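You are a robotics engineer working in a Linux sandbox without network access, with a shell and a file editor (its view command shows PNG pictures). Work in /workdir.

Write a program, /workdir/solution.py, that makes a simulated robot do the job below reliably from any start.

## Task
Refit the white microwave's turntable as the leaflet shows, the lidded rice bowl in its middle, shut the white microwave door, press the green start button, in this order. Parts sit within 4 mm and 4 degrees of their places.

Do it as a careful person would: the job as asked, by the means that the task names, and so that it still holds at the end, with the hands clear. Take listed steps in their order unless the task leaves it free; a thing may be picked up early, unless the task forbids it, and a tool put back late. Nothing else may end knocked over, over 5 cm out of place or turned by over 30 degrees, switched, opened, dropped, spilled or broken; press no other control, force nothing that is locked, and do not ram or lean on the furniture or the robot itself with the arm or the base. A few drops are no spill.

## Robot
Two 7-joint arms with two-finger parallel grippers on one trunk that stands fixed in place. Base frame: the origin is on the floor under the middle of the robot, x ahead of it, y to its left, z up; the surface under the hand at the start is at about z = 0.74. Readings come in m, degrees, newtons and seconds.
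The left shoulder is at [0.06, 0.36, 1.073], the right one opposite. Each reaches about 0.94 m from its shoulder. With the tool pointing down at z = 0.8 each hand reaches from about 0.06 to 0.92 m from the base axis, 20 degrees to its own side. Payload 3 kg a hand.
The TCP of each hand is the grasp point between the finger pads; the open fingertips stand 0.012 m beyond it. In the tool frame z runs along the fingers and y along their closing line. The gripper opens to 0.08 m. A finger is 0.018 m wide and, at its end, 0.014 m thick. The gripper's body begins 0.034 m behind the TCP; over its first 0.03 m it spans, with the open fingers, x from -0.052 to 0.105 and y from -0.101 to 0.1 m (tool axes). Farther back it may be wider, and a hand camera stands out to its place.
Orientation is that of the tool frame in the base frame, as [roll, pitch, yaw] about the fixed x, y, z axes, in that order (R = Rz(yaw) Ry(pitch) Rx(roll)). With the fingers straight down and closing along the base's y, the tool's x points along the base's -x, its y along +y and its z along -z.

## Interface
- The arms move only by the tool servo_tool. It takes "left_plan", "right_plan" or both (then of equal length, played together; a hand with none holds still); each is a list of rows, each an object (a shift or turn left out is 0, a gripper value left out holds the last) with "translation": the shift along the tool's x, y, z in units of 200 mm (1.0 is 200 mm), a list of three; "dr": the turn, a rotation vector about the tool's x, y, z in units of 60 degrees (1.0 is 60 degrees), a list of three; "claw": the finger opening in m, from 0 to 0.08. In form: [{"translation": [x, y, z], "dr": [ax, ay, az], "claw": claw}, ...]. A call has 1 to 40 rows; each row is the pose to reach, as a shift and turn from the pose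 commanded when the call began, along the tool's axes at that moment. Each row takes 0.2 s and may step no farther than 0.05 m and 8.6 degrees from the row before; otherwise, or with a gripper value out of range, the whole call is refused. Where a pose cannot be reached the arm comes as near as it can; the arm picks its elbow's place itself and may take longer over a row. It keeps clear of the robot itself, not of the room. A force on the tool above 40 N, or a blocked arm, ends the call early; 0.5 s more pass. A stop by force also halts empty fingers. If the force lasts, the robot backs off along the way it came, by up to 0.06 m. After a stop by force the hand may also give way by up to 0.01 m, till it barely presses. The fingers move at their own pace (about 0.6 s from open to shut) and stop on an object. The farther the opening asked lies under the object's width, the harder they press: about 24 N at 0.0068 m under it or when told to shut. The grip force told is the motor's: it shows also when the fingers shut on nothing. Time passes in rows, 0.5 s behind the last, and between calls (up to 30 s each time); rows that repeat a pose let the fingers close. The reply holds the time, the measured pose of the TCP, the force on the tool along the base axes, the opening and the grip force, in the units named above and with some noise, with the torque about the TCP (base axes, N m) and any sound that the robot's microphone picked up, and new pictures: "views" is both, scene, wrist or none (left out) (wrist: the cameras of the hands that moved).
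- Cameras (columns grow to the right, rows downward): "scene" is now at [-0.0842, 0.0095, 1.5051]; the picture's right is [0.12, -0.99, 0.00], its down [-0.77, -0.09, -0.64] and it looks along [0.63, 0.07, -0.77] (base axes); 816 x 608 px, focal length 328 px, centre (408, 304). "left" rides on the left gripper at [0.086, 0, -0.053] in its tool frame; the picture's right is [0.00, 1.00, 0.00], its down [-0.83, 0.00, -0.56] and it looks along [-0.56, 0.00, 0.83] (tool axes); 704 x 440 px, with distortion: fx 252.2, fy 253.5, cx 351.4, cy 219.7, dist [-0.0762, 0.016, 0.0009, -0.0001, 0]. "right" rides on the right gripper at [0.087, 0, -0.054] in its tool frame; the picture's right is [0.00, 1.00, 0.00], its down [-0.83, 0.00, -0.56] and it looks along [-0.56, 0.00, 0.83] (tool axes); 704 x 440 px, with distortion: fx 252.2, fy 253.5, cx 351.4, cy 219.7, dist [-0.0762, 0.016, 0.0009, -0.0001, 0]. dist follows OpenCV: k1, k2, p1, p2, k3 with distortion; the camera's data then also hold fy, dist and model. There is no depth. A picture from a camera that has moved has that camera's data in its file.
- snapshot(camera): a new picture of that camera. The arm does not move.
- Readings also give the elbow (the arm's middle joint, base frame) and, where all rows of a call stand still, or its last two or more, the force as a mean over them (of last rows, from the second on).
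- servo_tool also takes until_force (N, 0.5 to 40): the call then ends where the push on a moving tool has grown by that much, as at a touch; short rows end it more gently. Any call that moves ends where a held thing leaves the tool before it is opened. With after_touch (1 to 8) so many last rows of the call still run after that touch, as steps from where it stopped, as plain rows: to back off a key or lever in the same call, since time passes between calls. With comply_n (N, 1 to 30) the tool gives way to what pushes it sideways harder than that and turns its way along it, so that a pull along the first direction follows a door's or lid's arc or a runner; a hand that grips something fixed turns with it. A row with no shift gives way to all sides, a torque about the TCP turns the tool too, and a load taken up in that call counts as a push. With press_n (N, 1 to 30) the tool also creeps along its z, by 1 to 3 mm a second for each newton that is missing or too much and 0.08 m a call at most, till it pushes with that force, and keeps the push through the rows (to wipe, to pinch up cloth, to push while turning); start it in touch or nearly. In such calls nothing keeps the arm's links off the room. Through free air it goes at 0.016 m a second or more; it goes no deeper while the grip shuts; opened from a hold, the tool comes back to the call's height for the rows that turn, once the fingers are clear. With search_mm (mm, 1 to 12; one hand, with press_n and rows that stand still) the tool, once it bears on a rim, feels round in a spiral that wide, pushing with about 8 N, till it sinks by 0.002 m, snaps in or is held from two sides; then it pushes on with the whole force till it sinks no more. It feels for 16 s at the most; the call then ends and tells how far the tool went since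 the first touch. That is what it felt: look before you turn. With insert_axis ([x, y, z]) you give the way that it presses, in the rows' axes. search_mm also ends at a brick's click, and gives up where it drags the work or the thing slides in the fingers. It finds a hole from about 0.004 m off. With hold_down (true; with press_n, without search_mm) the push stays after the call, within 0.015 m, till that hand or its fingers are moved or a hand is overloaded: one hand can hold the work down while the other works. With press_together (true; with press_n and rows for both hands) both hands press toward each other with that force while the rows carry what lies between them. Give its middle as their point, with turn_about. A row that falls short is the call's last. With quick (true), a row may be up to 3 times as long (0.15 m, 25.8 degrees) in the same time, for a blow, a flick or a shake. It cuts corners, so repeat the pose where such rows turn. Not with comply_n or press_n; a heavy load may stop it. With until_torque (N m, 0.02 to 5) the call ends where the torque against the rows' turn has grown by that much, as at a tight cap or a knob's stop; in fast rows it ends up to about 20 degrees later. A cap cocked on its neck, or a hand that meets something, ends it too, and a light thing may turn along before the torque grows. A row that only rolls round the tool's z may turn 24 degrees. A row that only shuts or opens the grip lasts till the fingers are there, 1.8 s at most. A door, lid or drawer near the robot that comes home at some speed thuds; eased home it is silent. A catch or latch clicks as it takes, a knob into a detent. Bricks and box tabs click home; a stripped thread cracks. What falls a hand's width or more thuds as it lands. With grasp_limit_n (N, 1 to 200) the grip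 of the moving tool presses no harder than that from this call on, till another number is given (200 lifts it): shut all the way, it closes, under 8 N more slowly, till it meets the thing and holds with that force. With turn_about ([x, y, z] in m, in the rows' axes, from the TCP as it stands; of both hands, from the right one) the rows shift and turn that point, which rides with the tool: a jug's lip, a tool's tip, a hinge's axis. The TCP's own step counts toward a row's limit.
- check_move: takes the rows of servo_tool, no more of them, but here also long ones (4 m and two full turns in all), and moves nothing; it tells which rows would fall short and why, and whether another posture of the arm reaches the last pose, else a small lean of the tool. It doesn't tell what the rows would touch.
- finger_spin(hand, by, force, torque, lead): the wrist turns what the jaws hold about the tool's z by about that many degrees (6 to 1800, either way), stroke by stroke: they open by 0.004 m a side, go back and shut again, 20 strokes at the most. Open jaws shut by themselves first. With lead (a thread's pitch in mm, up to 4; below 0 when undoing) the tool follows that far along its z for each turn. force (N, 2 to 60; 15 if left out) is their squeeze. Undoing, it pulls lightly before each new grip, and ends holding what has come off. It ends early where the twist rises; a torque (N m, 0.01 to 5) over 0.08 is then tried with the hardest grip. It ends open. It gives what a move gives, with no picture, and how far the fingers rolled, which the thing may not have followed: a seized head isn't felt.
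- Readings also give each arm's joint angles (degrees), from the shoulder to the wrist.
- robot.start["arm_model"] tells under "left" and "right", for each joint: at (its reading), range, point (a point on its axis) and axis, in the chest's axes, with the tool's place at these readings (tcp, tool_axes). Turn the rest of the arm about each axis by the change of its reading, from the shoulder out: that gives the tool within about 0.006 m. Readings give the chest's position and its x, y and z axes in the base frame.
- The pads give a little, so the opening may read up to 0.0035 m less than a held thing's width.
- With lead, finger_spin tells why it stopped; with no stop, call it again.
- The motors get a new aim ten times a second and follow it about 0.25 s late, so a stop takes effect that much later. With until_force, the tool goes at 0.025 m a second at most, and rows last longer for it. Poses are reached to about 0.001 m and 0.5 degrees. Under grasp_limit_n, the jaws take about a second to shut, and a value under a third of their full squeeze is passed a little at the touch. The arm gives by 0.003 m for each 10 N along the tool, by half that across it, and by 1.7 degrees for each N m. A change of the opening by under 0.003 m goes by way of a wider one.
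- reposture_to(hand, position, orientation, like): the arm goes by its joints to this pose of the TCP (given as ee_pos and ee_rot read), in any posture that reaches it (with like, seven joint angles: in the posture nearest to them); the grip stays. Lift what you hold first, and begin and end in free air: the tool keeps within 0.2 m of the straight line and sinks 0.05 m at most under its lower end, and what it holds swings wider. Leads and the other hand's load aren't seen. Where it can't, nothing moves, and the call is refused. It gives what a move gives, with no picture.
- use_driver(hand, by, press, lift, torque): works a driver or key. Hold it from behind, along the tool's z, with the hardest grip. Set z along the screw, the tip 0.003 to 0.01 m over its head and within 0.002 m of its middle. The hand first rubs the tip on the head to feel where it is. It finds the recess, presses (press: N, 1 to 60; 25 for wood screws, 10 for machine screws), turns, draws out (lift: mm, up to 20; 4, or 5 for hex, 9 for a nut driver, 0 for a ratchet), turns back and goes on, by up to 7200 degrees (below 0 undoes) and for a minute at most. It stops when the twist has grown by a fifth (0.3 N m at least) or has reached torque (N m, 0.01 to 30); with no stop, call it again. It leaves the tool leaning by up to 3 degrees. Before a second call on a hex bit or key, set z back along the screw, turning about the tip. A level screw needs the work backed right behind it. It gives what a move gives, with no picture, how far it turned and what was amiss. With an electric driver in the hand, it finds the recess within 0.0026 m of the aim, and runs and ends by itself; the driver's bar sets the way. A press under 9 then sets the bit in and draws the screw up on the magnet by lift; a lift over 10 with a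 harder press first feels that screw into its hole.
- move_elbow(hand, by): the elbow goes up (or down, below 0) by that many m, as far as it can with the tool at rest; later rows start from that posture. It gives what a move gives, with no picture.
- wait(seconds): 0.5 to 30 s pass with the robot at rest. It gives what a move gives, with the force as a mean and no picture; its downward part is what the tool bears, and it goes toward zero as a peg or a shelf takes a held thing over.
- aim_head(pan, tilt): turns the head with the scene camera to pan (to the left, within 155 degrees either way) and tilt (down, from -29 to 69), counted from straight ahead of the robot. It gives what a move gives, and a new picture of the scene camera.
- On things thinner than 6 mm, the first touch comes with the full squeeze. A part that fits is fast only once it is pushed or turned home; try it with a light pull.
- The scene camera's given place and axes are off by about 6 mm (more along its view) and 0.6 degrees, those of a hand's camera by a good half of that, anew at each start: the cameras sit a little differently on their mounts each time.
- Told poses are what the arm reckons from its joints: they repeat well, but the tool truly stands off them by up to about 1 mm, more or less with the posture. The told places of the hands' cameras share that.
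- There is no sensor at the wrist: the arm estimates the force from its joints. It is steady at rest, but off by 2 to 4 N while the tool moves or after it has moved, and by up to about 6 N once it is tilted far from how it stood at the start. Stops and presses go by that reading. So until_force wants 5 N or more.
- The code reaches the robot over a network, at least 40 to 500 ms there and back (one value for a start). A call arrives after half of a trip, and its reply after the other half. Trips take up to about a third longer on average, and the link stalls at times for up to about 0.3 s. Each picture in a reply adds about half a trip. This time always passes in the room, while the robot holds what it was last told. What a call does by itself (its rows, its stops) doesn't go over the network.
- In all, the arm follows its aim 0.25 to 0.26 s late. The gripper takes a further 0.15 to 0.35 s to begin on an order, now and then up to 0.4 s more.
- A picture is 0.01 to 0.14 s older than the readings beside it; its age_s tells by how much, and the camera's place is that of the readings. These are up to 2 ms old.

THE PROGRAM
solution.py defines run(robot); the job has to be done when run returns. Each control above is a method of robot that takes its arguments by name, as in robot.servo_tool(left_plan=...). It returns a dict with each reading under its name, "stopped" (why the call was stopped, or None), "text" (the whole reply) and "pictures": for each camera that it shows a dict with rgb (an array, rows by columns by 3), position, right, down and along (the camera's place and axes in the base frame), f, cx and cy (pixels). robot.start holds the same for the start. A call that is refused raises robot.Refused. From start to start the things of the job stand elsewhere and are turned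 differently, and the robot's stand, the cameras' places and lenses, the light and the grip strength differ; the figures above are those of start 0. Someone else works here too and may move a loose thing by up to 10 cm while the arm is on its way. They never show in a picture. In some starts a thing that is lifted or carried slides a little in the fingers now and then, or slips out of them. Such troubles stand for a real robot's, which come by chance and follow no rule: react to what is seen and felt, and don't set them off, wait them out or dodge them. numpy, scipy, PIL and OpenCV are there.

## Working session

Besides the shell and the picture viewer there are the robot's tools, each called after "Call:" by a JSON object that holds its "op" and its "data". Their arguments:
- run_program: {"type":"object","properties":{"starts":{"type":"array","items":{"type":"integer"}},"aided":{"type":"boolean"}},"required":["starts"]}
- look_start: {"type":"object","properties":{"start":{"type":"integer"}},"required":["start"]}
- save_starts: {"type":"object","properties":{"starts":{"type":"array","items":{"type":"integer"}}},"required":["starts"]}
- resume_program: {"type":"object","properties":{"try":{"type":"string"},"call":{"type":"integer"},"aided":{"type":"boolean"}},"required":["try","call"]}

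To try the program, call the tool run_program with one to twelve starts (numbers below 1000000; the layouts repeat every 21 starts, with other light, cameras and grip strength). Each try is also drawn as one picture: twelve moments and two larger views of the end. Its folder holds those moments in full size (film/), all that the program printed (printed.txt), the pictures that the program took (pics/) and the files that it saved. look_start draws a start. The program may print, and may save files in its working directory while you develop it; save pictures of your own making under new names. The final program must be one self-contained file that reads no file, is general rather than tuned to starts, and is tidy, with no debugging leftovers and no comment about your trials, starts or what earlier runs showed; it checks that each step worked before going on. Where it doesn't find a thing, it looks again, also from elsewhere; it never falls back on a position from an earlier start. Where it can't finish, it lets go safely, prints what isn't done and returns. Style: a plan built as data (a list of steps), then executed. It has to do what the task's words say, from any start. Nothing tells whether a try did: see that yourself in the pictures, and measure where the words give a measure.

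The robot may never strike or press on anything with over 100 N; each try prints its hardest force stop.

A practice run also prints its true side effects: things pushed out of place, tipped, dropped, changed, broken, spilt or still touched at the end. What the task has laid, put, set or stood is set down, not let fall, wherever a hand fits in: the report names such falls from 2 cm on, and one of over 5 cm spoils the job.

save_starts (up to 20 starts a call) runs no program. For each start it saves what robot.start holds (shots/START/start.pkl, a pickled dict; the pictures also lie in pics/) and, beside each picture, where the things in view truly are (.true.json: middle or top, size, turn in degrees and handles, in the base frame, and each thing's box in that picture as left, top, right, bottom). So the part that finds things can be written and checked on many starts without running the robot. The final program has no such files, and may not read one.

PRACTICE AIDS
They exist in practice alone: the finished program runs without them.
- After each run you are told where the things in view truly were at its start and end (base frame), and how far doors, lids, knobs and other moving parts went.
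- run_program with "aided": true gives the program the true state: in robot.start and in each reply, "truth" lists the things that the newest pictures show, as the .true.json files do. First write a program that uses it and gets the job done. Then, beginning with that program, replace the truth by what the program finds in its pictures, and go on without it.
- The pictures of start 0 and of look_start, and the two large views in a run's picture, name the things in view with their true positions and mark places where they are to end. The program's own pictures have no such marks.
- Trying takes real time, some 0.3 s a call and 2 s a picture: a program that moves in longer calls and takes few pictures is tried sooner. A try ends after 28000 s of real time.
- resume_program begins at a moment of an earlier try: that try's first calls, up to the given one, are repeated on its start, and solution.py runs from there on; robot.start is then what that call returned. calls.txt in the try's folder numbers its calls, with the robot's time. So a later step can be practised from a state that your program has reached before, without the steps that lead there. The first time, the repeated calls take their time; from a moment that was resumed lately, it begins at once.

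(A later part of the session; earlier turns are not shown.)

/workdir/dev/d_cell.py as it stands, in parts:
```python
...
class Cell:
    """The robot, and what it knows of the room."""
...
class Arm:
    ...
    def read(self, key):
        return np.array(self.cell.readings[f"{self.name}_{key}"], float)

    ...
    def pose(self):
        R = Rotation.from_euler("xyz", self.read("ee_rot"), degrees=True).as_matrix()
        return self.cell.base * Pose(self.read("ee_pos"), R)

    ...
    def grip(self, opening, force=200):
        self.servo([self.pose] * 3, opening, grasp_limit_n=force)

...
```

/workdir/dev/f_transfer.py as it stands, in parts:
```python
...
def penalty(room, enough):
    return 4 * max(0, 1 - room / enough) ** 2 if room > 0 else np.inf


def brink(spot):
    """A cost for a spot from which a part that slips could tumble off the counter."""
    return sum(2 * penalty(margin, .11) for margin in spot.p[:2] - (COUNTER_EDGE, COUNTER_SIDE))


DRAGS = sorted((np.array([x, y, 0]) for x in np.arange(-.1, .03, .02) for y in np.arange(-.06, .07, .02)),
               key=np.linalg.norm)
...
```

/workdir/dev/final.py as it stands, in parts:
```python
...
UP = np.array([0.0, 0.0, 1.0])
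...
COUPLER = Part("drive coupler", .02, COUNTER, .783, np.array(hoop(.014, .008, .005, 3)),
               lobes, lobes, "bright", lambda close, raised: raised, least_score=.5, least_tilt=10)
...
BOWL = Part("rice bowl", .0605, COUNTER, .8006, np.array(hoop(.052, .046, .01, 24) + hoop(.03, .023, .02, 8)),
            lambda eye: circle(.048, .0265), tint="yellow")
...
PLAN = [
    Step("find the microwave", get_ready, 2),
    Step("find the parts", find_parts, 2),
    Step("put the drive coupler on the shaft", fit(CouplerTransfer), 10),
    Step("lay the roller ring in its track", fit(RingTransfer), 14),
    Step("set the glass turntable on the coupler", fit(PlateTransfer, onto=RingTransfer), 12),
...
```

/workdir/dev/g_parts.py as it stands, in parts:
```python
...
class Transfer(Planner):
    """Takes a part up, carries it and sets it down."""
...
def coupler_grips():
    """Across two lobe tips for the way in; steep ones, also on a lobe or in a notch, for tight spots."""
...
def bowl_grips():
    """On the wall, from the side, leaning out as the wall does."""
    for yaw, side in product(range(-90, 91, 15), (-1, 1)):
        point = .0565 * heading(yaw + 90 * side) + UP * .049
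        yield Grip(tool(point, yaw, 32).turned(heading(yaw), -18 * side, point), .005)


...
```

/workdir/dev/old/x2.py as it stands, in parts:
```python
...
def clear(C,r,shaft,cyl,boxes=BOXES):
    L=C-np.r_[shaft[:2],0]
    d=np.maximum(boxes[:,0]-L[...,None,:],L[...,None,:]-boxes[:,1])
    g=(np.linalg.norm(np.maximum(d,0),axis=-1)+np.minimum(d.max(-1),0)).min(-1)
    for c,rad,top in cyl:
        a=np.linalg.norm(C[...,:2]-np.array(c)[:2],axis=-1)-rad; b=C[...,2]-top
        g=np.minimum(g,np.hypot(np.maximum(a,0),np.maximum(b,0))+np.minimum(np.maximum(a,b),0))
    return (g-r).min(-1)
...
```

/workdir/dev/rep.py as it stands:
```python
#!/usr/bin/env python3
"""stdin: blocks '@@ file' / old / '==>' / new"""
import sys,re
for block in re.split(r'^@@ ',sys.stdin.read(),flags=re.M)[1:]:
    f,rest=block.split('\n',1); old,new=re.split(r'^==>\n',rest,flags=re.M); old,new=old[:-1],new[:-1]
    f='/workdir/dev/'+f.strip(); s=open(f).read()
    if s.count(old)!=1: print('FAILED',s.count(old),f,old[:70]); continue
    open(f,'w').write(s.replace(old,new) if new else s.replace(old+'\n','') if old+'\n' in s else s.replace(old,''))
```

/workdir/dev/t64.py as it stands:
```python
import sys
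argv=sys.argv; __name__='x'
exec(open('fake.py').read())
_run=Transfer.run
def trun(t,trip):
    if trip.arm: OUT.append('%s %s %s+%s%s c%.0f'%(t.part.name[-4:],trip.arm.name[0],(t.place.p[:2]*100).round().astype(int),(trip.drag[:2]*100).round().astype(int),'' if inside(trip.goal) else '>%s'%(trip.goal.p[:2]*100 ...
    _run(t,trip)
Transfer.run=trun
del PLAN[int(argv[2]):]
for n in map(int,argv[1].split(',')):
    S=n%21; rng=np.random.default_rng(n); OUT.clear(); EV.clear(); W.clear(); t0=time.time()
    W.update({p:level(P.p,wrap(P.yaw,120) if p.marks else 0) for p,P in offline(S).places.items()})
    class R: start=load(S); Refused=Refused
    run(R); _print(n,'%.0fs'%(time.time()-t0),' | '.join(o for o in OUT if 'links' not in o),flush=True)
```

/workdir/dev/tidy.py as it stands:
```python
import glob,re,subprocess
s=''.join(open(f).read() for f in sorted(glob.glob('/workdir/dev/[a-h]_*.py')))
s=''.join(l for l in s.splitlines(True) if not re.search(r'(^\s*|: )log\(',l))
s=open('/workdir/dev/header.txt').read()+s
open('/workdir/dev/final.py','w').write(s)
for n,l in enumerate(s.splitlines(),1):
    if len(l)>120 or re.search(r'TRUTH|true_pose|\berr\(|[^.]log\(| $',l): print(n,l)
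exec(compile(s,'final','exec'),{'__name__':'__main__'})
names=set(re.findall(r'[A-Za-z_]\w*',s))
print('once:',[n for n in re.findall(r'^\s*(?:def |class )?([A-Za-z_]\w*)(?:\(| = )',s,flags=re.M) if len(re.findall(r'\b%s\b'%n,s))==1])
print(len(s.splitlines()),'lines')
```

View /tmp/b.png

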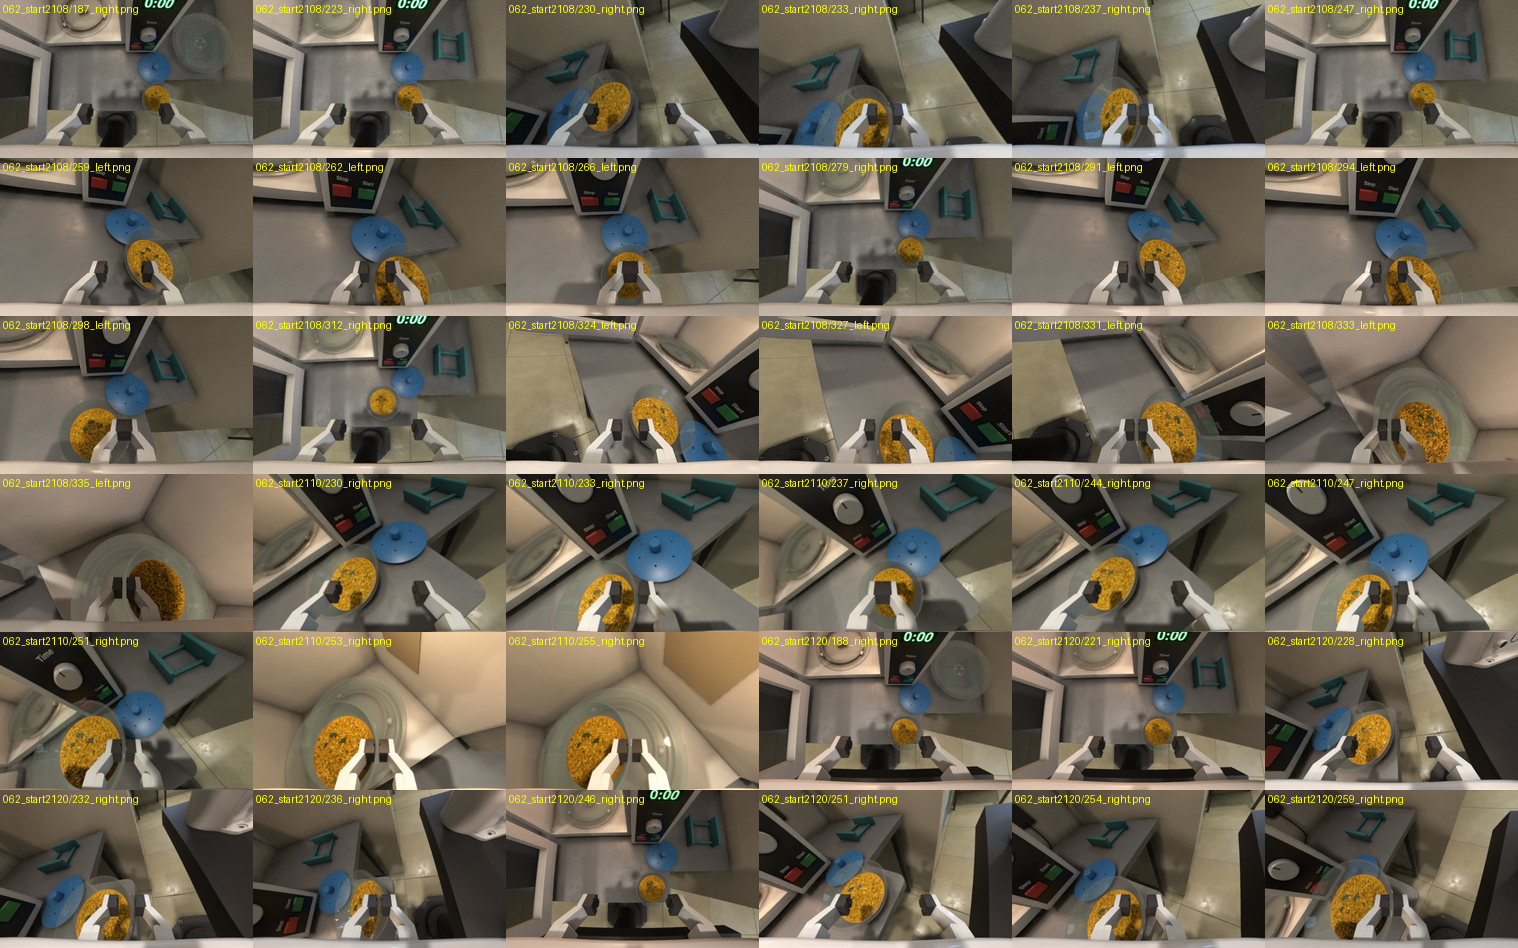

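```bash
cd /workdir/dev; python3 rep.py <<'EOF'
@@ f_transfer.py
    return sum(2 * penalty(margin, .11) for margin
==>
    return sum(2 * penalty(max(margin, .001), .11) for margin
@@ f_transfer.py
OPEN_COUNTER = 
==>
HOPS = [np.array([x, y, .013]) for x, y in product((.06, .03), (0, .03, .06, -.03))]    # low, away from the brink
OPEN_COUNTER = 
@@ f_transfer.py
        grasp = place * grip.pose
        return [grasp + UP * .003, grasp + (drag + UP * .003), grasp + (drag + UP * (self.carry_height - place.p[2]))]
==>
        grasp, (x, y, hop) = place * grip.pose, drag + UP * .003
        return [grasp + (0, 0, hop), grasp + (x, y, hop), grasp + (x, y, self.carry_height - place.p[2])]
@@ f_transfer.py
            extra = 10 * np.linalg.norm(drag)
==>
            extra = 10 * np.linalg.norm(drag) + (drag[2] and brink(place + drag) - brink(place))
@@ g_parts.py
    part, grips, fair_cost, sinkings = COUPLER, list(coupler_grips()), 8, (0, .0035)
==>
    part, grips, drags = COUPLER, list(coupler_grips()), HOPS + DRAGS
    fair_cost, sinkings = 8, (0, .0035)
@@ g_parts.py
    part, grips, may_swing = BOWL, list(bowl_grips()), False
==>
    part, grips, drags, may_swing = BOWL, list(bowl_grips()), HOPS + DRAGS, False
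EOF
export OMP_NUM_THREADS=1 OPENBLAS_NUM_THREADS=1; ( (timeout 200 python3 t64.py 0,2,5,14,15,12,7,9,16,17 3 ) > /tmp/o1 2>&1 &  timeout 200 python3 t64.py 4,8,20 7 > /tmp/o2 2>&1; wait); cat /tmp/o1 /tmp/o2 | cut -c1-300
```

```text
0 15s pler r [-22   2]+[0 0]>[-34  -4] c10 | pler r [-34  -4]+[3 3] c3
2 22s pler r [-23   8]+[0 0]>[-34 -24] c10 | pler r [-34 -24]+[3 0] c5
5 5s pler l [-34 -27]+[3 3] c0
14 13s pler r [-36  -3]+[6 0]>[-34 -20] c6 | pler l [-34 -20]+[ 3 -3] c3
15 37s pler r [-23   0]+[0 0]>[-34  -8] c14 | pler l [-34  -8]+[3 3] c7
12 11s pler r [-18  -4]+[0 0]>[-34  -4] c9 | pler r [-34  -4]+[6 0] c2
7 29s (raked right [-0.274  0.023]) | put the drive coupler on the shaft: there was no free way to fetch the drive coupler | @bring_home>trun>run | pler r [-14  -4]+[-2  0]>[-34 -20] c10 | pler l [-34 -20]+[ 3 -3] c4
9 20s pler r [-24   7]+[0 0]>[-34 -24] c9 | pler r [-34 -24]+[3 0] c5
16 17s pler r [-22   8]+[0 0]>[-34 -20] c7 | pler l [-34 -20]+[ 3 -3] c1
17 19s pler r [-29   3]+[0 0]>[-34 -20] c7 | pler l [-34 -20]+[ 3 -3] c1
4 30s bowl r [-29 -13]+[0 0]>[-34 -28] c6 | pler l [-18 -11]+[-2  0] c6 | ring r [-23   5]+[ 0 -2] c7 | able r [-12 -45]+[0 0] c2 | bowl r [-34 -28]+[6 6] c-1
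8 53s bowl r [-30 -13]+[3 0]>[-34 -28] c7 | pler r [-16 -14]+[-2  0]>[-22 -12] c9 | pler l [-22 -12]+[3 0] c5 | ring r [-21   7]+[-2 -4] c6 | able r [-13 -46]+[0 0] c3 | bowl r [-34 -28]+[6 6] c-0
20 70s bowl r [-31 -14]+[3 0]>[-34 -28] c5 | pler r [-18 -16]+[0 0]>[-22 -12] c14 | pler r [-22 -12]+[3 0] c6 | ring r [-20   7]+[-4 -4]>[-30  -8] c10 | ring l [-30  -8]+[0 0] c4 | able r [-10 -46]+[0 0] c4 | bowl r [-34 -28]+[6 6] c-0
```

```bash
cd /workdir/dev; python3 - <<'EOF'
s=open('t64.py').read()
s=s.replace("del PLAN","""_servo=Arm.servo; _call2=Cell.call; X=[]
def servo2(a,poses,*r,**k):
    if a.load: X.extend((P*a.hold).p for P in poses)
    return _servo(a,poses,*r,**k)
def call2(c,control,**k):
    a=getattr(c,k['hand']); q0=a.posture; r=_call2(c,control,**k)
    if a.load: X.extend((a.chain.pose(q)*a.hold).p for q in np.linspace(q0,a.posture,10))
    return r
Arm.servo=servo2; Cell.call=call2
def trun2(t,trip):
    X.clear(); trun(t,trip); A=np.array(X); hi=A[A[:,2]>.77]
    if len(hi): OUT[-1]+=' [minx %.0f, %d/%d]'%(hi[:,0].min()*100,(hi[:,0]<-.345).sum(),len(hi))
Transfer.run=trun2
del PLAN""")
open('t65.py','w').write(s)
EOF
export OMP_NUM_THREADS=1 OPENBLAS_NUM_THREADS=1; ( (timeout 170 python3 t65.py 0,2,5,14,12,7,9,16 3 ) > /tmp/o1 2>&1 &  timeout 170 python3 t65.py 5,0,14,12 8 > /tmp/o2 2>&1; wait); cat /tmp/o1 /tmp/o2 | sed 's/put the drive.*run |//' | cut -c1-420
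```

```text
0 17s pler r [-22   2]+[0 0]>[-34  -4] c10 [minx -34, 0/14] | pler r [-34  -4]+[3 3] c3 [minx -31, 0/67]
2 19s pler r [-23   8]+[0 0]>[-34 -24] c10 [minx -34, 0/21] | pler r [-34 -24]+[3 0] c5 [minx -35, 4/66]
5 4s pler l [-34 -27]+[3 3] c0 [minx -31, 0/47]
14 12s pler r [-36  -3]+[6 0]>[-34 -20] c6 [minx -34, 0/26] | pler l [-34 -20]+[ 3 -3] c3 [minx -31, 0/47]
12 16s pler r [-18  -4]+[0 0]>[-34  -4] c9 [minx -34, 0/15] | pler r [-34  -4]+[6 0] c2 [minx -28, 0/57]
7 36s (raked right [-0.274  0.023]) |  pler r [-14  -4]+[-2  0]>[-34 -20] c10 [minx -34, 0/26] | pler l [-34 -20]+[ 3 -3] c4 [minx -34, 0/77]
9 20s pler r [-24   7]+[0 0]>[-34 -24] c9 [minx -34, 0/26] | pler r [-34 -24]+[3 0] c5 [minx -34, 0/87]
16 21s pler r [-22   8]+[0 0]>[-34 -20] c7 [minx -34, 0/20] | pler l [-34 -20]+[ 3 -3] c1 [minx -31, 0/47]
5 30s pler l [-34 -27]+[3 3] c0 [minx -31, 0/47] | ring r [-20   8]+[-2 -4] c7 [minx -28, 0/47] | ring r [0 0]+[0 0] c6 [minx -0, 0/28] | able r [-14 -46]+[0 0] c1 [minx -33, 0/106] | bowl r [-26 -12]+[0 0] c4 [minx -26, 0/41] | lid l [-22 -27]+[-2  0] c6 [minx -27, 0/89]
0 25s pler r [-22   2]+[0 0]>[-34  -4] c10 [minx -34, 0/14] | pler r [-34  -4]+[3 3] c3 [minx -31, 0/67] | ring l [-24   5]+[ 0 -2] c7 [minx -28, 0/43] | able r [ -9 -44]+[0 0] c3 [minx -33, 0/110] | bowl r [-29 -13]+[0 0] c4 [minx -29, 0/41] | lid r [-21 -27]+[-4  0] c7 [minx -27, 0/89]
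14 42s pler r [-36  -3]+[6 0]>[-34 -20] c6 [minx -34, 0/26] | pler l [-34 -20]+[ 3 -3] c3 [minx -31, 0/47] | ring l [-21   6]+[-2 -2] c12 [minx -28, 0/44] | ring r [0 0]+[0 0] c8 | lay the roller ring in its track: the right arm found no free way | @bring_home>trun2>trun>run>fetch>go>travel>route | ring l [0 0]+[0 0] c9 [minx -0, 0/30] | able r [-12 -45]+[0 0] c3 [minx -33, 0/106] | bowl r [-29 -13]+[0 0] c4 [minx -2
12 47s pler r [-18  -4]+[0 0]>[-34  -4] c9 [minx -34, 0/15] | pler r [-34  -4]+[6 0] c2 [minx -28, 0/57] | ring r [-23   7]+[-2 -4]>[-34   0] c13 [minx -34, 0/13] | ring r [-34   0]+[0 0] c5 [minx -34, 0/44] | able r [-14 -47]+[0 0] c4 [minx -33, 0/108] | bowl r [-28 -14]+[0 0] c5 [minx -28, 0/41] | lid r [-23 -29]+[0 0] c8 [minx -47, 17/113]
```

```bash
cd /workdir/dev; python3 tidy.py && cp final.py ../solution.py; diff old/v062/final.py final.py
```

```text
once: ['__mul__', '__add__', '__lt__']
1928 lines
1041c1041
<     return sum(2 * penalty(margin, .11) for margin in spot.p[:2] - (COUNTER_EDGE, COUNTER_SIDE))
---
>     return sum(2 * penalty(max(margin, .001), .11) for margin in spot.p[:2] - (COUNTER_EDGE, COUNTER_SIDE))
1045a1046
> HOPS = [np.array([x, y, .013]) for x, y in product((.06, .03), (0, .03, .06, -.03))]    # low, away from the brink
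1105,1106c1106,1107
<         grasp = place * grip.pose
<         return [grasp + UP * .003, grasp + (drag + UP * .003), grasp + (drag + UP * (self.carry_height - place.p[2]))]
---
>         grasp, (x, y, hop) = place * grip.pose, drag + UP * .003
>         return [grasp + (0, 0, hop), grasp + (x, y, hop), grasp + (x, y, self.carry_height - place.p[2])]
1134c1135
<             extra = 10 * np.linalg.norm(drag)
---
>             extra = 10 * np.linalg.norm(drag) + (drag[2] and brink(place + drag) - brink(place))
1402c1403,1404
<     part, grips, fair_cost, sinkings = COUPLER, list(coupler_grips()), 8, (0, .0035)
---
>     part, grips, drags = COUPLER, list(coupler_grips()), HOPS + DRAGS
>     fair_cost, sinkings = 8, (0, .0035)
1650c1652
<     part, grips, may_swing = BOWL, list(bowl_grips()), False
---
>     part, grips, drags, may_swing = BOWL, list(bowl_grips()), HOPS + DRAGS, False
```

Call:
{"op": "run_program", "data": {"starts": [4200,4202,4204,4205,4207,4208,4209,4213,4214,4216,4217,4220], "aided": false}}

```text
start 4200: the program ran to its end; ended at 497 s after 234 calls; force stops 0; side effects: none; picture: runs/063_start4200/film.png
truly, at the start (base frame, m): roller ring middle [0.498, 0.214, 0.747], turned -86.0 degrees; small glass turntable middle [0.643, -0.276, 0.784], turned -85.0 degrees; bowl of lemon rice middle [0.442, 0.026, 0.767], turned -90.0 degrees; splatter lid middle [0.525, -0.112, 0.758], turned -85.0 degrees; drive coupler middle [0.513, 0.175, 0.746], turned -93.0 degrees; white microwave door middle [0.402, 0.315, 0.89], turned to 90.0 degrees (shut 0.0, open 90.0); green start button middle [0.566, -0.085, 0.812], slid to -0.0 (shut 0.0, open 0.003); turntable leaflet middle [0.717, 0.105, 1.153], turned -90.0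 degrees; white microwave time dial middle [0.559, -0.063, 0.89], turned to 0.0 degrees (shut 0.0, open 300.0); drying stand middle [0.643, -0.276, 0.76], turned -85.0 degrees; red stop button middle [0.566, -0.041, 0.812], slid to -0.0 (shut 0.0, open 0.003)
truly, at the end (base frame, m): roller ring middle [0.737, 0.157, 0.789], turned -101.0 degrees; drive coupler middle [0.729, 0.163, 0.789], turned 30.0 degrees; white microwave door middle [0.583, 0.159, 0.89], turned to -0.0 degrees (shut 0.0, open 90.0); green start button middle [0.566, -0.085, 0.812], slid to -0.0 (shut 0.0, open 0.003); red stop button middle [0.566, -0.041, 0.812], slid to -0.0 (shut 0.0, open 0.003); white microwave time dial middle [0.559, -0.063, 0.89], turned to 0.0 degrees (shut 0.0, open 300.0); drying stand middle [0.642, -0.276, 0.76], turned -86.0 degrees; turntable leaflet middle [0.717, 0.105, 1.153], turned -90.0 degrees
truly, parts that move: white microwave door turns from 0 (shut) to 90 (open) degrees: 90 at the start, -0 to 90 on the way, -0 at the end; green start button slides from 0 (shut) to 3 (open) mm: -0 at the start, -0 to 2.5 on the way, -0 at the end; white microwave time dial turns from 0 (shut) to 300 (open) degrees: 0 at the start, 0 to 0 on the way, 0 at the end; red stop button slides from 0 (shut) to 3 (open) mm: -0 at the start, -0 to -0 on the way, -0 at the end; turntable drive shaft turns from 0 (shut) to 90 (open) degrees: 0 at the start, 0 to 0 on the way, -0 at the end
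Done.

start 4202: the program ran to its end; ended at 681 s after 337 calls; force stops 0; side effects: none; picture: runs/063_start4202/film.png
truly, at the start (base frame, m): roller ring middle [0.539, 0.183, 0.747], turned -85.0 degrees; small glass turntable middle [0.673, -0.325, 0.784], turned -84.0 degrees; bowl of lemon rice middle [0.492, -0.024, 0.767], turned -90.0 degrees; splatter lid middle [0.553, -0.163, 0.758], turned -84.0 degrees; drive coupler middle [0.559, 0.186, 0.746], turned -98.0 degrees; white microwave door middle [0.452, 0.265, 0.89], turned to 90.0 degrees (shut 0.0, open 90.0); green start button middle [0.616, -0.135, 0.812], slid to -0.0 (shut 0.0, open 0.003); white microwave time dial middle [0.609, -0.113, 0.89], turned to 0.0 degrees (shut 0.0, open 300.0); red stop button middle [0.616, -0.091, 0.812], slid to -0.0 (shut 0.0, open 0.003); turntable leaflet middle [0.792, 0.049, 1.153], turned -91.0 degrees; drying stand middle [0.673, -0.325, 0.76], turned -84.0 degrees
truly, at the end (base frame, m): roller ring middle [0.784, 0.109, 0.789], turned -101.0 degrees; small glass turntable middle [0.781, 0.11, 0.8], turned 15.0 degrees; bowl of lemon rice middle [0.782, 0.111, 0.828], turned -10.0 degrees; splatter lid middle [0.782, 0.111, 0.867], turned -50.0 degrees; drive coupler middle [0.779, 0.113, 0.789], turned 36.0 degrees; white microwave door middle [0.633, 0.109, 0.89], turned to -0.0 degrees (shut 0.0, open 90.0); green start button middle [0.616, -0.135, 0.812], slid to -0.0 (shut 0.0, open 0.003); red stop button middle [0.616, -0.091, 0.812], slid to -0.0 (shut 0.0, open 0.003); white microwave time dial middle [0.609, -0.113, 0.89], turned to 0.0 degrees (shut 0.0, open 300.0); drying stand middle [0.67,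 -0.324, 0.76], turned -85.0 degrees; turntable leaflet middle [0.792, 0.049, 1.153], turned -91.0 degrees
truly, parts that move: white microwave door turns from 0 (shut) to 90 (open) degrees: 90 at the start, 0 to 90 on the way, -0 at the end; green start button slides from 0 (shut) to 3 (open) mm: -0 at the start, -0 to 2.5 on the way, -0 at the end; white microwave time dial turns from 0 (shut) to 300 (open) degrees: 0 at the start, 0 to 0 on the way, 0 at the end; red stop button slides from 0 (shut) to 3 (open) mm: -0 at the start, -0 to -0 on the way, -0 at the end; turntable drive shaft turns from 0 (shut) to 90 (open) degrees: 0 at the start, 0 to 0.2 on the way, 0.2 at the end
put the lid on the bowl: the right arm did not get through: stopped in row 12 (right hand): the held thing left the tool; the commanded pose is now the measured one
put the lid on the bowl: the lid has sagged in the fingers
Done.

start 4204: the program ran to its end; ended at 644 s after 262 calls; force stops 0; side effects: none; picture: runs/063_start4204/film.png
truly, at the start (base frame, m): roller ring middle [0.552, 0.161, 0.747], turned -84.0 degrees; small glass turntable middle [0.658, -0.345, 0.784], turned -93.0 degrees; bowl of lemon rice middle [0.492, -0.024, 0.767], turned -90.0 degrees; splatter lid middle [0.564, -0.166, 0.758], turned -93.0 degrees; drive coupler middle [0.602, 0.0, 0.746], turned -73.0 degrees; white microwave door middle [0.452, 0.265, 0.89], turned to 90.0 degrees (shut 0.0, open 90.0); green start button middle [0.616, -0.135, 0.812], slid to -0.0 (shut 0.0, open 0.003); white microwave time dial middle [0.609, -0.113, 0.89], turned to 0.0 degrees (shut 0.0, open 300.0); turntable leaflet middle [0.769, 0.049, 1.153], turned -92.0 degrees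; red stop button middle [0.616, -0.091, 0.812], slid to -0.0 (shut 0.0, open 0.003); drying stand middle [0.658, -0.345, 0.76], turned -93.0 degrees
truly, at the end (base frame, m): drive coupler middle [0.778, 0.112, 0.789], turned 47.0 degrees; white microwave door middle [0.633, 0.109, 0.89], turned to -0.0 degrees (shut 0.0, open 90.0); green start button middle [0.616, -0.135, 0.812], slid to -0.0 (shut 0.0, open 0.003); red stop button middle [0.616, -0.091, 0.812], slid to -0.0 (shut 0.0, open 0.003); white microwave time dial middle [0.609, -0.113, 0.89], turned to 0.0 degrees (shut 0.0, open 300.0); drying stand middle [0.657, -0.345, 0.76], turned -94.0 degrees; turntable drive shaft middle [0.781, 0.11, 0.787], turned to 116.1 degrees (shut 0.0, open 90.0); turntable leaflet middle [0.769, 0.049, 1.153], turned -92.0 degrees
truly, parts that move: white microwave door turns from 0 (shut) to 90 (open) degrees: 90 at the start, -0 to 90 on the way, -0 at the end; green start button slides from 0 (shut) to 3 (open) mm: -0 at the start, -0 to 2.5 on the way, -0 at the end; white microwave time dial turns from 0 (shut) to 300 (open) degrees: 0 at the start, 0 to 0 on the way, 0 at the end; red stop button slides from 0 (shut) to 3 (open) mm: -0 at the start, -0 to -0 on the way, -0 at the end; turntable drive shaft turns from 0 (shut) to 90 (open) degrees: 0 at the start, -0.1 to 116.1 on the way, 116.1 at the end
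Done.

start 4205: the program ran to its end; ended at 945 s after 459 calls; force stops 0; side effects: none; picture: runs/063_start4205/film.png
truly, at the start (base frame, m): roller ring middle [0.574, 0.146, 0.747], turned 60.0 degrees; small glass turntable middle [0.637, -0.397, 0.784], turned -98.0 degrees; bowl of lemon rice middle [0.525, -0.058, 0.767], turned -83.0 degrees; splatter lid middle [0.558, -0.211, 0.758], turned -98.0 degrees; drive coupler middle [0.442, -0.212, 0.746], turned -107.0 degrees; white microwave door middle [0.452, 0.215, 0.89], turned to 90.0 degrees (shut 0.0, open 90.0); green start button middle [0.616, -0.185, 0.812], slid to -0.0 (shut 0.0, open 0.003); white microwave time dial middle [0.609, -0.163, 0.89], turned to 0.0 degrees (shut 0.0, open 300.0); turntable leaflet middle [0.767, 0.005, 1.153], turned -90.0 degrees; red stop button middle [0.616, -0.141, 0.812], slid to -0.0 (shut 0.0, open 0.003); drying stand middle [0.637, -0.397, 0.76], turned -98.0 degrees
truly, at the end (base frame, m): roller ring middle [0.771, 0.062, 0.79], turned 34.0 degrees; small glass turntable middle [0.772, 0.052, 0.804], turned -48.0 degrees; bowl of lemon rice middle [0.523, -0.099, 0.767], turned -85.0 degrees; splatter lid middle [0.558, -0.211, 0.758], turned -98.0 degrees; drive coupler middle [0.785, 0.06, 0.789], turned -81.0 degrees; white microwave door middle [0.452, 0.215, 0.89], turned to 90.0 degrees (shut 0.0, open 90.0); green start button middle [0.616, -0.185, 0.812], slid to -0.0 (shut 0.0, open 0.003)
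truly, parts that move: white microwave door turns from 0 (shut) to 90 (open) degrees: 90 at the start, 90 to 90 on the way, 90 at the end; green start button slides from 0 (shut) to 3 (open) mm: -0 at the start, -0 to -0 on the way, -0 at the end; white microwave time dial turns from 0 (shut) to 300 (open) degrees: 0 at the start, 0 to 0 on the way, 0 at the end; red stop button slides from 0 (shut) to 3 (open) mm: -0 at the start, -0 to -0 on the way, -0 at the end; turntable drive shaft turns from 0 (shut) to 90 (open) degrees: 0 at the start, -0.8 to 25.4 on the way, 19.2 at the end
lay the roller ring in its track: the roller ring has slipped
set the glass turntable on the coupler: the hand met something on its way to the glass turntable
set the glass turntable on the coupler: the hand met something on its way to the glass turntable
set the glass turntable on the coupler: the hand met something on its way to the glass turntable
Not done: set the glass turntable on the coupler; centre the turntable and its ring; stand the rice bowl in its middle; put the lid on the bowl; see that the turntable is still centred; shut the door; press the green start button

start 4207: the program ran to its end; ended at 696 s after 302 calls; force stops 0; side effects: none; picture: runs/063_start4207/film.png
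truly, at the start (base frame, m): roller ring middle [0.533, 0.115, 0.747], turned -82.0 degrees; small glass turntable middle [0.609, -0.381, 0.784], turned -90.0 degrees; bowl of lemon rice middle [0.442, -0.074, 0.767], turned -90.0 degrees; splatter lid middle [0.506, -0.207, 0.758], turned -90.0 degrees; drive coupler middle [0.59, 0.02, 0.746], turned -82.0 degrees; white microwave door middle [0.402, 0.215, 0.89], turned to 90.0 degrees (shut 0.0, open 90.0); green start button middle [0.566, -0.185, 0.812], slid to -0.0 (shut 0.0, open 0.003); turntable leaflet middle [0.725, -0.004, 1.153], turned -89.0 degrees; white microwave time dial middle [0.559, -0.163, 0.89], turned to 0.0 degrees (shut 0.0, open 300.0); drying stand middle [0.609, -0.381, 0.76], turned -90.0 degrees; red stop button middle [0.566, -0.141, 0.812], slid to -0.0 (shut 0.0, open 0.003)
truly, at the end (base frame, m): roller ring middle [0.738, 0.06, 0.789], turned -90.0 degrees; drive coupler middle [0.73, 0.063, 0.789], turned 22.0 degrees; white microwave door middle [0.583, 0.059, 0.89], turned to -0.0 degrees (shut 0.0, open 90.0); green start button middle [0.566, -0.185, 0.812], slid to -0.0 (shut 0.0, open 0.003); red stop button middle [0.566, -0.141, 0.812], slid to -0.0 (shut 0.0, open 0.003); white microwave time dial middle [0.559, -0.163, 0.89], turned to 0.0 degrees (shut 0.0, open 300.0); drying stand middle [0.609, -0.381, 0.76], turned -91.0 degrees; turntable leaflet middle [0.725, -0.004, 1.153], turned -89.0 degrees
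truly, parts that move: white microwave door turns from 0 (shut) to 90 (open) degrees: 90 at the start, -0 to 90 on the way, -0 at the end; green start button slides from 0 (shut) to 3 (open) mm: -0 at the start, -0 to 2.4 on the way, -0 at the end; white microwave time dial turns from 0 (shut) to 300 (open) degrees: 0 at the start, 0 to 0 on the way, 0 at the end; red stop button slides from 0 (shut) to 3 (open) mm: -0 at the start, -0 to -0 on the way, -0 at the end; turntable drive shaft turns from 0 (shut) to 90 (open) degrees: 0 at the start, -0.5 to 0 on the way, -0.3 at the end
put the drive coupler on the shaft: there was no free way to fetch the drive coupler
put the drive coupler on the shaft: the drive coupler is no longer where it was
Done.

start 4208: the program ran to its end; ended at 689 s after 277 calls; force stops 0; side effects: none; picture: runs/063_start4208/film.png
truly, at the start (base frame, m): roller ring middle [0.523, 0.13, 0.747], turned -67.0 degrees; small glass turntable middle [0.6, -0.4, 0.784], turned -94.0 degrees; bowl of lemon rice middle [0.431, -0.073, 0.767], turned -94.0 degrees; splatter lid middle [0.508, -0.22, 0.758], turned -94.0 degrees; drive coupler middle [0.57, -0.086, 0.746], turned -143.0 degrees; white microwave door middle [0.402, 0.215, 0.89], turned to 90.0 degrees (shut 0.0, open 90.0); green start button middle [0.566, -0.185, 0.812], slid to -0.0 (shut 0.0, open 0.003); white microwave time dial middle [0.559, -0.163, 0.89], turned to 0.0 degrees (shut 0.0, open 300.0); red stop button middle [0.566, -0.141, 0.812], slid to -0.0 (shut 0.0, open 0.003); turntable leaflet middle [0.742, -0.008, 1.153], turned -90.0 degrees; drying stand middle [0.6, -0.4, 0.76], turned -94.0 degrees
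truly, at the end (base frame, m): roller ring middle [0.737, 0.06, 0.789], turned -80.0 degrees; small glass turntable middle [0.731, 0.06, 0.8], turned 14.0 degrees; bowl of lemon rice middle [0.732, 0.06, 0.828], turned 53.0 degrees; splatter lid middle [0.731, 0.06, 0.867], turned -47.0 degrees; white microwave door middle [0.583, 0.06, 0.89], turned to -0.0 degrees (shut 0.0, open 90.0); green start button middle [0.566, -0.185, 0.812], slid to -0.0 (shut 0.0, open 0.003); red stop button middle [0.566, -0.141, 0.812], slid to -0.0 (shut 0.0, open 0.003); white microwave time dial middle [0.559, -0.163, 0.89], turned to 0.0 degrees (shut 0.0, open 300.0); drying stand middle [0.599, -0.4, 0.76], turned -95.0 degrees; turntable leaflet middle [0.742, -0.008, 1.153], turned -90.0 degrees
truly, parts that move: white microwave door turns from 0 (shut) to 90 (open) degrees: 90 at the start, -0 to 90 on the way, -0 at the end; green start button slides from 0 (shut) to 3 (open) mm: -0 at the start, -0 to 2.5 on the way, -0 at the end; white microwave time dial turns from 0 (shut) to 300 (open) degrees: 0 at the start, 0 to 0 on the way, 0 at the end; red stop button slides from 0 (shut) to 3 (open) mm: -0 at the start, -0 to -0 on the way, -0 at the end; turntable drive shaft turns from 0 (shut) to 90 (open) degrees: 0 at the start, -0.2 to 0 on the way, 0 at the end
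put the drive coupler on the shaft: the right arm did not get through: stopped in row 9 (right hand): the held thing left the tool; the commanded pose is now the measured one
Done.

start 4209: the program ran to its end; ended at 675 s after 295 calls; force stops 0; side effects: none; picture: runs/063_start4209/film.png
truly, at the start (base frame, m): roller ring middle [0.502, 0.132, 0.747], turned -83.0 degrees; small glass turntable middle [0.598, -0.376, 0.784], turned -90.0 degrees; bowl of lemon rice middle [0.442, -0.074, 0.767], turned -90.0 degrees; splatter lid middle [0.495, -0.202, 0.758], turned -90.0 degrees; drive coupler middle [0.493, 0.127, 0.746], turned -85.0 degrees; white microwave door middle [0.402, 0.215, 0.89], turned to 90.0 degrees (shut 0.0, open 90.0); green start button middle [0.566, -0.185, 0.812], slid to -0.0 (shut 0.0, open 0.003); white microwave time dial middle [0.559, -0.163, 0.89], turned to 0.0 degrees (shut 0.0, open 300.0); turntable leaflet middle [0.724, -0.01, 1.153], turned -91.0 degrees; red stop button middle [0.566, -0.141, 0.812], slid to -0.0 (shut 0.0, open 0.003); drying stand middle [0.598, -0.376, 0.76], turned -90.0 degrees
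truly, at the end (base frame, m): roller ring middle [0.734, 0.06, 0.789], turned -100.0 degrees; drive coupler middle [0.728, 0.063, 0.789], turned 45.0 degrees; white microwave door middle [0.583, 0.06, 0.89], turned to -0.0 degrees (shut 0.0, open 90.0); green start button middle [0.566, -0.185, 0.812], slid to -0.0 (shut 0.0, open 0.003); red stop button middle [0.566, -0.141, 0.812], slid to -0.0 (shut 0.0, open 0.003); white microwave time dial middle [0.559, -0.163, 0.89], turned to 0.0 degrees (shut 0.0, open 300.0); drying stand middle [0.596, -0.375, 0.76], turned -92.0 degrees; turntable leaflet middle [0.724, -0.01, 1.153], turned -91.0 degrees
truly, parts that move: white microwave door turns from 0 (shut) to 90 (open) degrees: 90 at the start, 0 to 90 on the way, -0 at the end; green start button slides from 0 (shut) to 3 (open) mm: -0 at the start, -0 to 2.6 on the way, -0 at the end; white microwave time dial turns from 0 (shut) to 300 (open) degrees: 0 at the start, 0 to 0 on the way, 0 at the end; red stop button slides from 0 (shut) to 3 (open) mm: -0 at the start, -0 to -0 on the way, -0 at the end; turntable drive shaft turns from 0 (shut) to 90 (open) degrees: 0 at the start, 0 to 0 on the way, -0 at the end
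Done.

start 4213: the program ran to its end; ended at 639 s after 304 calls; force stops 0; side effects: none; picture: runs/063_start4213/film.png
truly, at the start (base frame, m): roller ring middle [0.524, 0.106, 0.747], turned -105.0 degrees; small glass turntable middle [0.613, -0.41, 0.784], turned -96.0 degrees; bowl of lemon rice middle [0.442, -0.074, 0.767], turned -90.0 degrees; splatter lid middle [0.528, -0.227, 0.758], turned -96.0 degrees; drive coupler middle [0.552, -0.029, 0.746], turned -111.0 degrees; white microwave door middle [0.402, 0.215, 0.89], turned to 90.0 degrees (shut 0.0, open 90.0); green start button middle [0.566, -0.185, 0.812], slid to -0.0 (shut 0.0, open 0.003); turntable leaflet middle [0.717, 0.005, 1.153], turned -90.0 degrees; white microwave time dial middle [0.559, -0.163, 0.89], turned to 0.0 degrees (shut 0.0, open 300.0); drying stand middle [0.613, -0.41, 0.76], turned -96.0 degrees; red stop button middle [0.566, -0.141, 0.812], slid to -0.0 (shut 0.0, open 0.003)
truly, at the end (base frame, m): roller ring middle [0.735, 0.06, 0.789], turned -100.0 degrees; small glass turntable middle [0.731, 0.06, 0.8], turned 0.0 degrees; bowl of lemon rice middle [0.731, 0.06, 0.828], turned 38.0 degrees; splatter lid middle [0.731, 0.06, 0.867], turned -40.0 degrees; drive coupler middle [0.73, 0.063, 0.789], turned 21.0 degrees; white microwave door middle [0.583, 0.059, 0.89], turned to -0.0 degrees (shut 0.0, open 90.0); green start button middle [0.566, -0.185, 0.812], slid to -0.0 (shut 0.0, open 0.003); red stop button middle [0.566, -0.141, 0.812], slid to -0.0 (shut 0.0, open 0.003); white microwave time dial middle [0.559, -0.163, 0.89], turned to 0.0 degrees (shut 0.0, open 300.0); drying stand middle [0.611, -0.409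, 0.76], turned -97.0 degrees; turntable leaflet middle [0.717, 0.005, 1.153], turned -90.0 degrees
truly, parts that move: white microwave door turns from 0 (shut) to 90 (open) degrees: 90 at the start, -0 to 90 on the way, -0 at the end; green start button slides from 0 (shut) to 3 (open) mm: -0 at the start, -0 to 2.5 on the way, -0 at the end; white microwave time dial turns from 0 (shut) to 300 (open) degrees: 0 at the start, 0 to 0 on the way, 0 at the end; red stop button slides from 0 (shut) to 3 (open) mm: -0 at the start, -0 to -0 on the way, -0 at the end; turntable drive shaft turns from 0 (shut) to 90 (open) degrees: 0 at the start, 0 to 0.3 on the way, 0.3 at the end
Done.

start 4214: the program ran to its end; ended at 744 s after 334 calls; force stops 0; side effects: none; picture: runs/063_start4214/film.png
truly, at the start (base frame, m): roller ring middle [0.575, 0.019, 0.747], turned -89.0 degrees; small glass turntable middle [0.665, -0.492, 0.784], turned -88.0 degrees; bowl of lemon rice middle [0.492, -0.174, 0.767], turned -90.0 degrees; splatter lid middle [0.558, -0.321, 0.758], turned -88.0 degrees; drive coupler middle [0.418, -0.067, 0.746], turned 89.0 degrees; white microwave door middle [0.452, 0.115, 0.89], turned to 90.0 degrees (shut 0.0, open 90.0); green start button middle [0.616, -0.285, 0.812], slid to -0.0 (shut 0.0, open 0.003); white microwave time dial middle [0.609, -0.263, 0.89], turned to 0.0 degrees (shut 0.0, open 300.0); red stop button middle [0.616, -0.241, 0.812], slid to -0.0 (shut 0.0, open 0.003); turntable leaflet middle [0.805, -0.1, 1.153], turned -88.0 degrees; drying stand middle [0.665, -0.492, 0.76], turned -88.0 degrees
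truly, at the end (base frame, m): roller ring middle [0.784, -0.04, 0.789], turned -100.0 degrees; drive coupler middle [0.785, -0.04, 0.789], turned -81.0 degrees; white microwave door middle [0.633, -0.041, 0.89], turned to -0.0 degrees (shut 0.0, open 90.0); green start button middle [0.616, -0.285, 0.812], slid to -0.0 (shut 0.0, open 0.003); red stop button middle [0.616, -0.241, 0.812], slid to -0.0 (shut 0.0, open 0.003); white microwave time dial middle [0.609, -0.263, 0.89], turned to 0.0 degrees (shut 0.0, open 300.0); drying stand middle [0.665, -0.491, 0.76], turned -89.0 degrees; turntable drive shaft middle [0.781, -0.04, 0.787], turned to 110.4 degrees (shut 0.0, open 90.0); turntable leaflet middle [0.805, -0.1, 1.153], turned -88.0 degrees
truly, parts that move: white microwave door turns from 0 (shut) to 90 (open) degrees: 90 at the start, -0 to 90 on the way, -0 at the end; green start button slides from 0 (shut) to 3 (open) mm: -0 at the start, -0 to 2.6 on the way, -0 at the end; white microwave time dial turns from 0 (shut) to 300 (open) degrees: 0 at the start, 0 to 0 on the way, 0 at the end; red stop button slides from 0 (shut) to 3 (open) mm: -0 at the start, -0 to -0 on the way, -0 at the end; turntable drive shaft turns from 0 (shut) to 90 (open) degrees: 0 at the start, -0.1 to 110.4 on the way, 110.4 at the end
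put the drive coupler on the shaft: the drive coupler is no longer where it was
Done.

start 4216: the program ran to its end; ended at 719 s after 323 calls; force stops 0; side effects: none; picture: runs/063_start4216/film.png
truly, at the start (base frame, m): roller ring middle [0.539, 0.079, 0.747], turned -76.0 degrees; small glass turntable middle [0.672, -0.444, 0.784], turned -95.0 degrees; bowl of lemon rice middle [0.492, -0.124, 0.767], turned -90.0 degrees; splatter lid middle [0.583, -0.262, 0.758], turned -95.0 degrees; drive coupler middle [0.562, 0.094, 0.746], turned -55.0 degrees; white microwave door middle [0.452, 0.165, 0.89], turned to 90.0 degrees (shut 0.0, open 90.0); green start button middle [0.616, -0.235, 0.812], slid to -0.0 (shut 0.0, open 0.003); turntable leaflet middle [0.785, -0.054, 1.153], turned -92.0 degrees; white microwave time dial middle [0.609, -0.213, 0.89], turned to 0.0 degrees (shut 0.0, open 300.0); red stop button middle [0.616, -0.191, 0.812], slid to -0.0 (shut 0.0, open 0.003); drying stand middle [0.672, -0.444, 0.76], turned -95.0 degrees
truly, at the end (base frame, m): roller ring middle [0.785, 0.009, 0.789], turned -90.0 degrees; small glass turntable middle [0.781, 0.01, 0.8], turned 9.0 degrees; bowl of lemon rice middle [0.78, 0.01, 0.828], turned -11.0 degrees; splatter lid middle [0.78, 0.01, 0.867], turned -1.0 degrees; drive coupler middle [0.779, 0.013, 0.789], turned 30.0 degrees; white microwave door middle [0.633, 0.009, 0.89], turned to -0.0 degrees (shut 0.0, open 90.0); green start button middle [0.616, -0.235, 0.812], slid to -0.0 (shut 0.0, open 0.003); red stop button middle [0.616, -0.191, 0.812], slid to -0.0 (shut 0.0, open 0.003); white microwave time dial middle [0.609, -0.213, 0.89],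 turned to 0.0 degrees (shut 0.0, open 300.0); drying stand middle [0.67, -0.443, 0.76], turned -96.0 degrees; turntable leaflet middle [0.785, -0.054, 1.153], turned -92.0 degrees
truly, parts that move: white microwave door turns from 0 (shut) to 90 (open) degrees: 90 at the start, -0 to 90 on the way, -0 at the end; green start button slides from 0 (shut) to 3 (open) mm: -0 at the start, -0 to 2.5 on the way, -0 at the end; white microwave time dial turns from 0 (shut) to 300 (open) degrees: 0 at the start, 0 to 0 on the way, 0 at the end; red stop button slides from 0 (shut) to 3 (open) mm: -0 at the start, -0 to -0 on the way, -0 at the end; turntable drive shaft turns from 0 (shut) to 90 (open) degrees: 0 at the start, -0.8 to 0 on the way, -0.8 at the end
stand the rice bowl in its middle: the rice bowl has sagged in the fingers
Done.

start 4217: the program ran to its end; ended at 610 s after 252 calls; force stops 0; side effects: none; picture: runs/063_start4217/film.png
truly, at the start (base frame, m): roller ring middle [0.528, 0.063, 0.747], turned -81.0 degrees; small glass turntable middle [0.699, -0.459, 0.784], turned -94.0 degrees; bowl of lemon rice middle [0.492, -0.124, 0.767], turned -90.0 degrees; splatter lid middle [0.61, -0.278, 0.758], turned -94.0 degrees; drive coupler middle [0.492, 0.045, 0.746], turned -89.0 degrees; white microwave door middle [0.452, 0.165, 0.89], turned to 90.0 degrees (shut 0.0, open 90.0); green start button middle [0.616, -0.235, 0.812], slid to -0.0 (shut 0.0, open 0.003); white microwave time dial middle [0.609, -0.213, 0.89], turned to 0.0 degrees (shut 0.0, open 300.0); turntable leaflet middle [0.785, -0.055, 1.153], turned -87.0 degrees; red stop button middle [0.616, -0.191, 0.812], slid to -0.0 (shut 0.0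, open 0.003); drying stand middle [0.699, -0.459, 0.76], turned -94.0 degrees
truly, at the end (base frame, m): roller ring middle [0.786, 0.009, 0.789], turned -90.0 degrees; drive coupler middle [0.779, 0.013, 0.789], turned 29.0 degrees; white microwave door middle [0.633, 0.01, 0.89], turned to -0.0 degrees (shut 0.0, open 90.0); green start button middle [0.616, -0.235, 0.812], slid to -0.0 (shut 0.0, open 0.003); red stop button middle [0.616, -0.191, 0.812], slid to -0.0 (shut 0.0, open 0.003); white microwave time dial middle [0.609, -0.213, 0.89], turned to 0.0 degrees (shut 0.0, open 300.0); drying stand middle [0.698, -0.458, 0.76], turned -95.0 degrees; turntable leaflet middle [0.785, -0.055, 1.153], turned -87.0 degrees
truly, parts that move: white microwave door turns from 0 (shut) to 90 (open) degrees: 90 at the start, 0 to 90 on the way, -0 at the end; green start button slides from 0 (shut) to 3 (open) mm: -0 at the start, -0 to 2.5 on the way, -0 at the end; white microwave time dial turns from 0 (shut) to 300 (open) degrees: 0 at the start, 0 to 0 on the way, 0 at the end; red stop button slides from 0 (shut) to 3 (open) mm: -0 at the start, -0 to -0 on the way, -0 at the end; turntable drive shaft turns from 0 (shut) to 90 (open) degrees: 0 at the start, -0.2 to 0 on the way, -0.1 at the end
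Done.

start 4220: the program ran to its end; ended at 660 s after 290 calls; force stops 0; side effects: none; picture: runs/063_start4220/film.png
truly, at the start (base frame, m): roller ring middle [0.474, 0.176, 0.747], turned 135.0 degrees; small glass turntable middle [0.577, -0.351, 0.784], turned -90.0 degrees; bowl of lemon rice middle [0.37, -0.033, 0.767], turned -92.0 degrees; splatter lid middle [0.473, -0.177, 0.758], turned -90.0 degrees; drive coupler middle [0.506, -0.049, 0.746], turned -94.0 degrees; white microwave door middle [0.352, 0.265, 0.89], turned to 90.0 degrees (shut 0.0, open 90.0); green start button middle [0.516, -0.135, 0.812], slid to -0.0 (shut 0.0, open 0.003); white microwave time dial middle [0.509, -0.113, 0.89], turned to 0.0 degrees (shut 0.0, open 300.0); turntable leaflet middle [0.673, 0.045, 1.153], turned -92.0 degrees; red stop button middle [0.516, -0.091, 0.812], slid to -0.0 (shut 0.0, open 0.003); turntable drive shaft middle [0.681, 0.11, 0.787], turned to 0.0 degrees (shut 0.0, open 90.0); drying stand middle [0.577, -0.351, 0.76], turned -90.0 degrees
truly, at the end (base frame, m): roller ring middle [0.682, 0.106, 0.789], turned 150.0 degrees; drive coupler middle [0.679, 0.113, 0.789], turned 41.0 degrees; white microwave door middle [0.533, 0.109, 0.89], turned to -0.0 degrees (shut 0.0, open 90.0); green start button middle [0.516, -0.135, 0.812], slid to -0.0 (shut 0.0, open 0.003); red stop button middle [0.516, -0.091, 0.812], slid to -0.0 (shut 0.0, open 0.003); white microwave time dial middle [0.509, -0.113, 0.89], turned to 0.0 degrees (shut 0.0, open 300.0); drying stand middle [0.575, -0.35, 0.76], turned -91.0 degrees; turntable leaflet middle [0.673, 0.045, 1.153], turned -92.0 degrees
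truly, parts that move: white microwave door turns from 0 (shut) to 90 (open) degrees: 90 at the start, -0 to 90 on the way, -0 at the end; green start button slides from 0 (shut) to 3 (open) mm: -0 at the start, -0 to 2.5 on the way, -0 at the end; white microwave time dial turns from 0 (shut) to 300 (open) degrees: 0 at the start, 0 to 0 on the way, 0 at the end; red stop button slides from 0 (shut) to 3 (open) mm: -0 at the start, -0 to -0 on the way, -0 at the end; turntable drive shaft turns from 0 (shut) to 90 (open) degrees: 0 at the start, 0 to 0.2 on the way, 0.2 at the end
Done.
```

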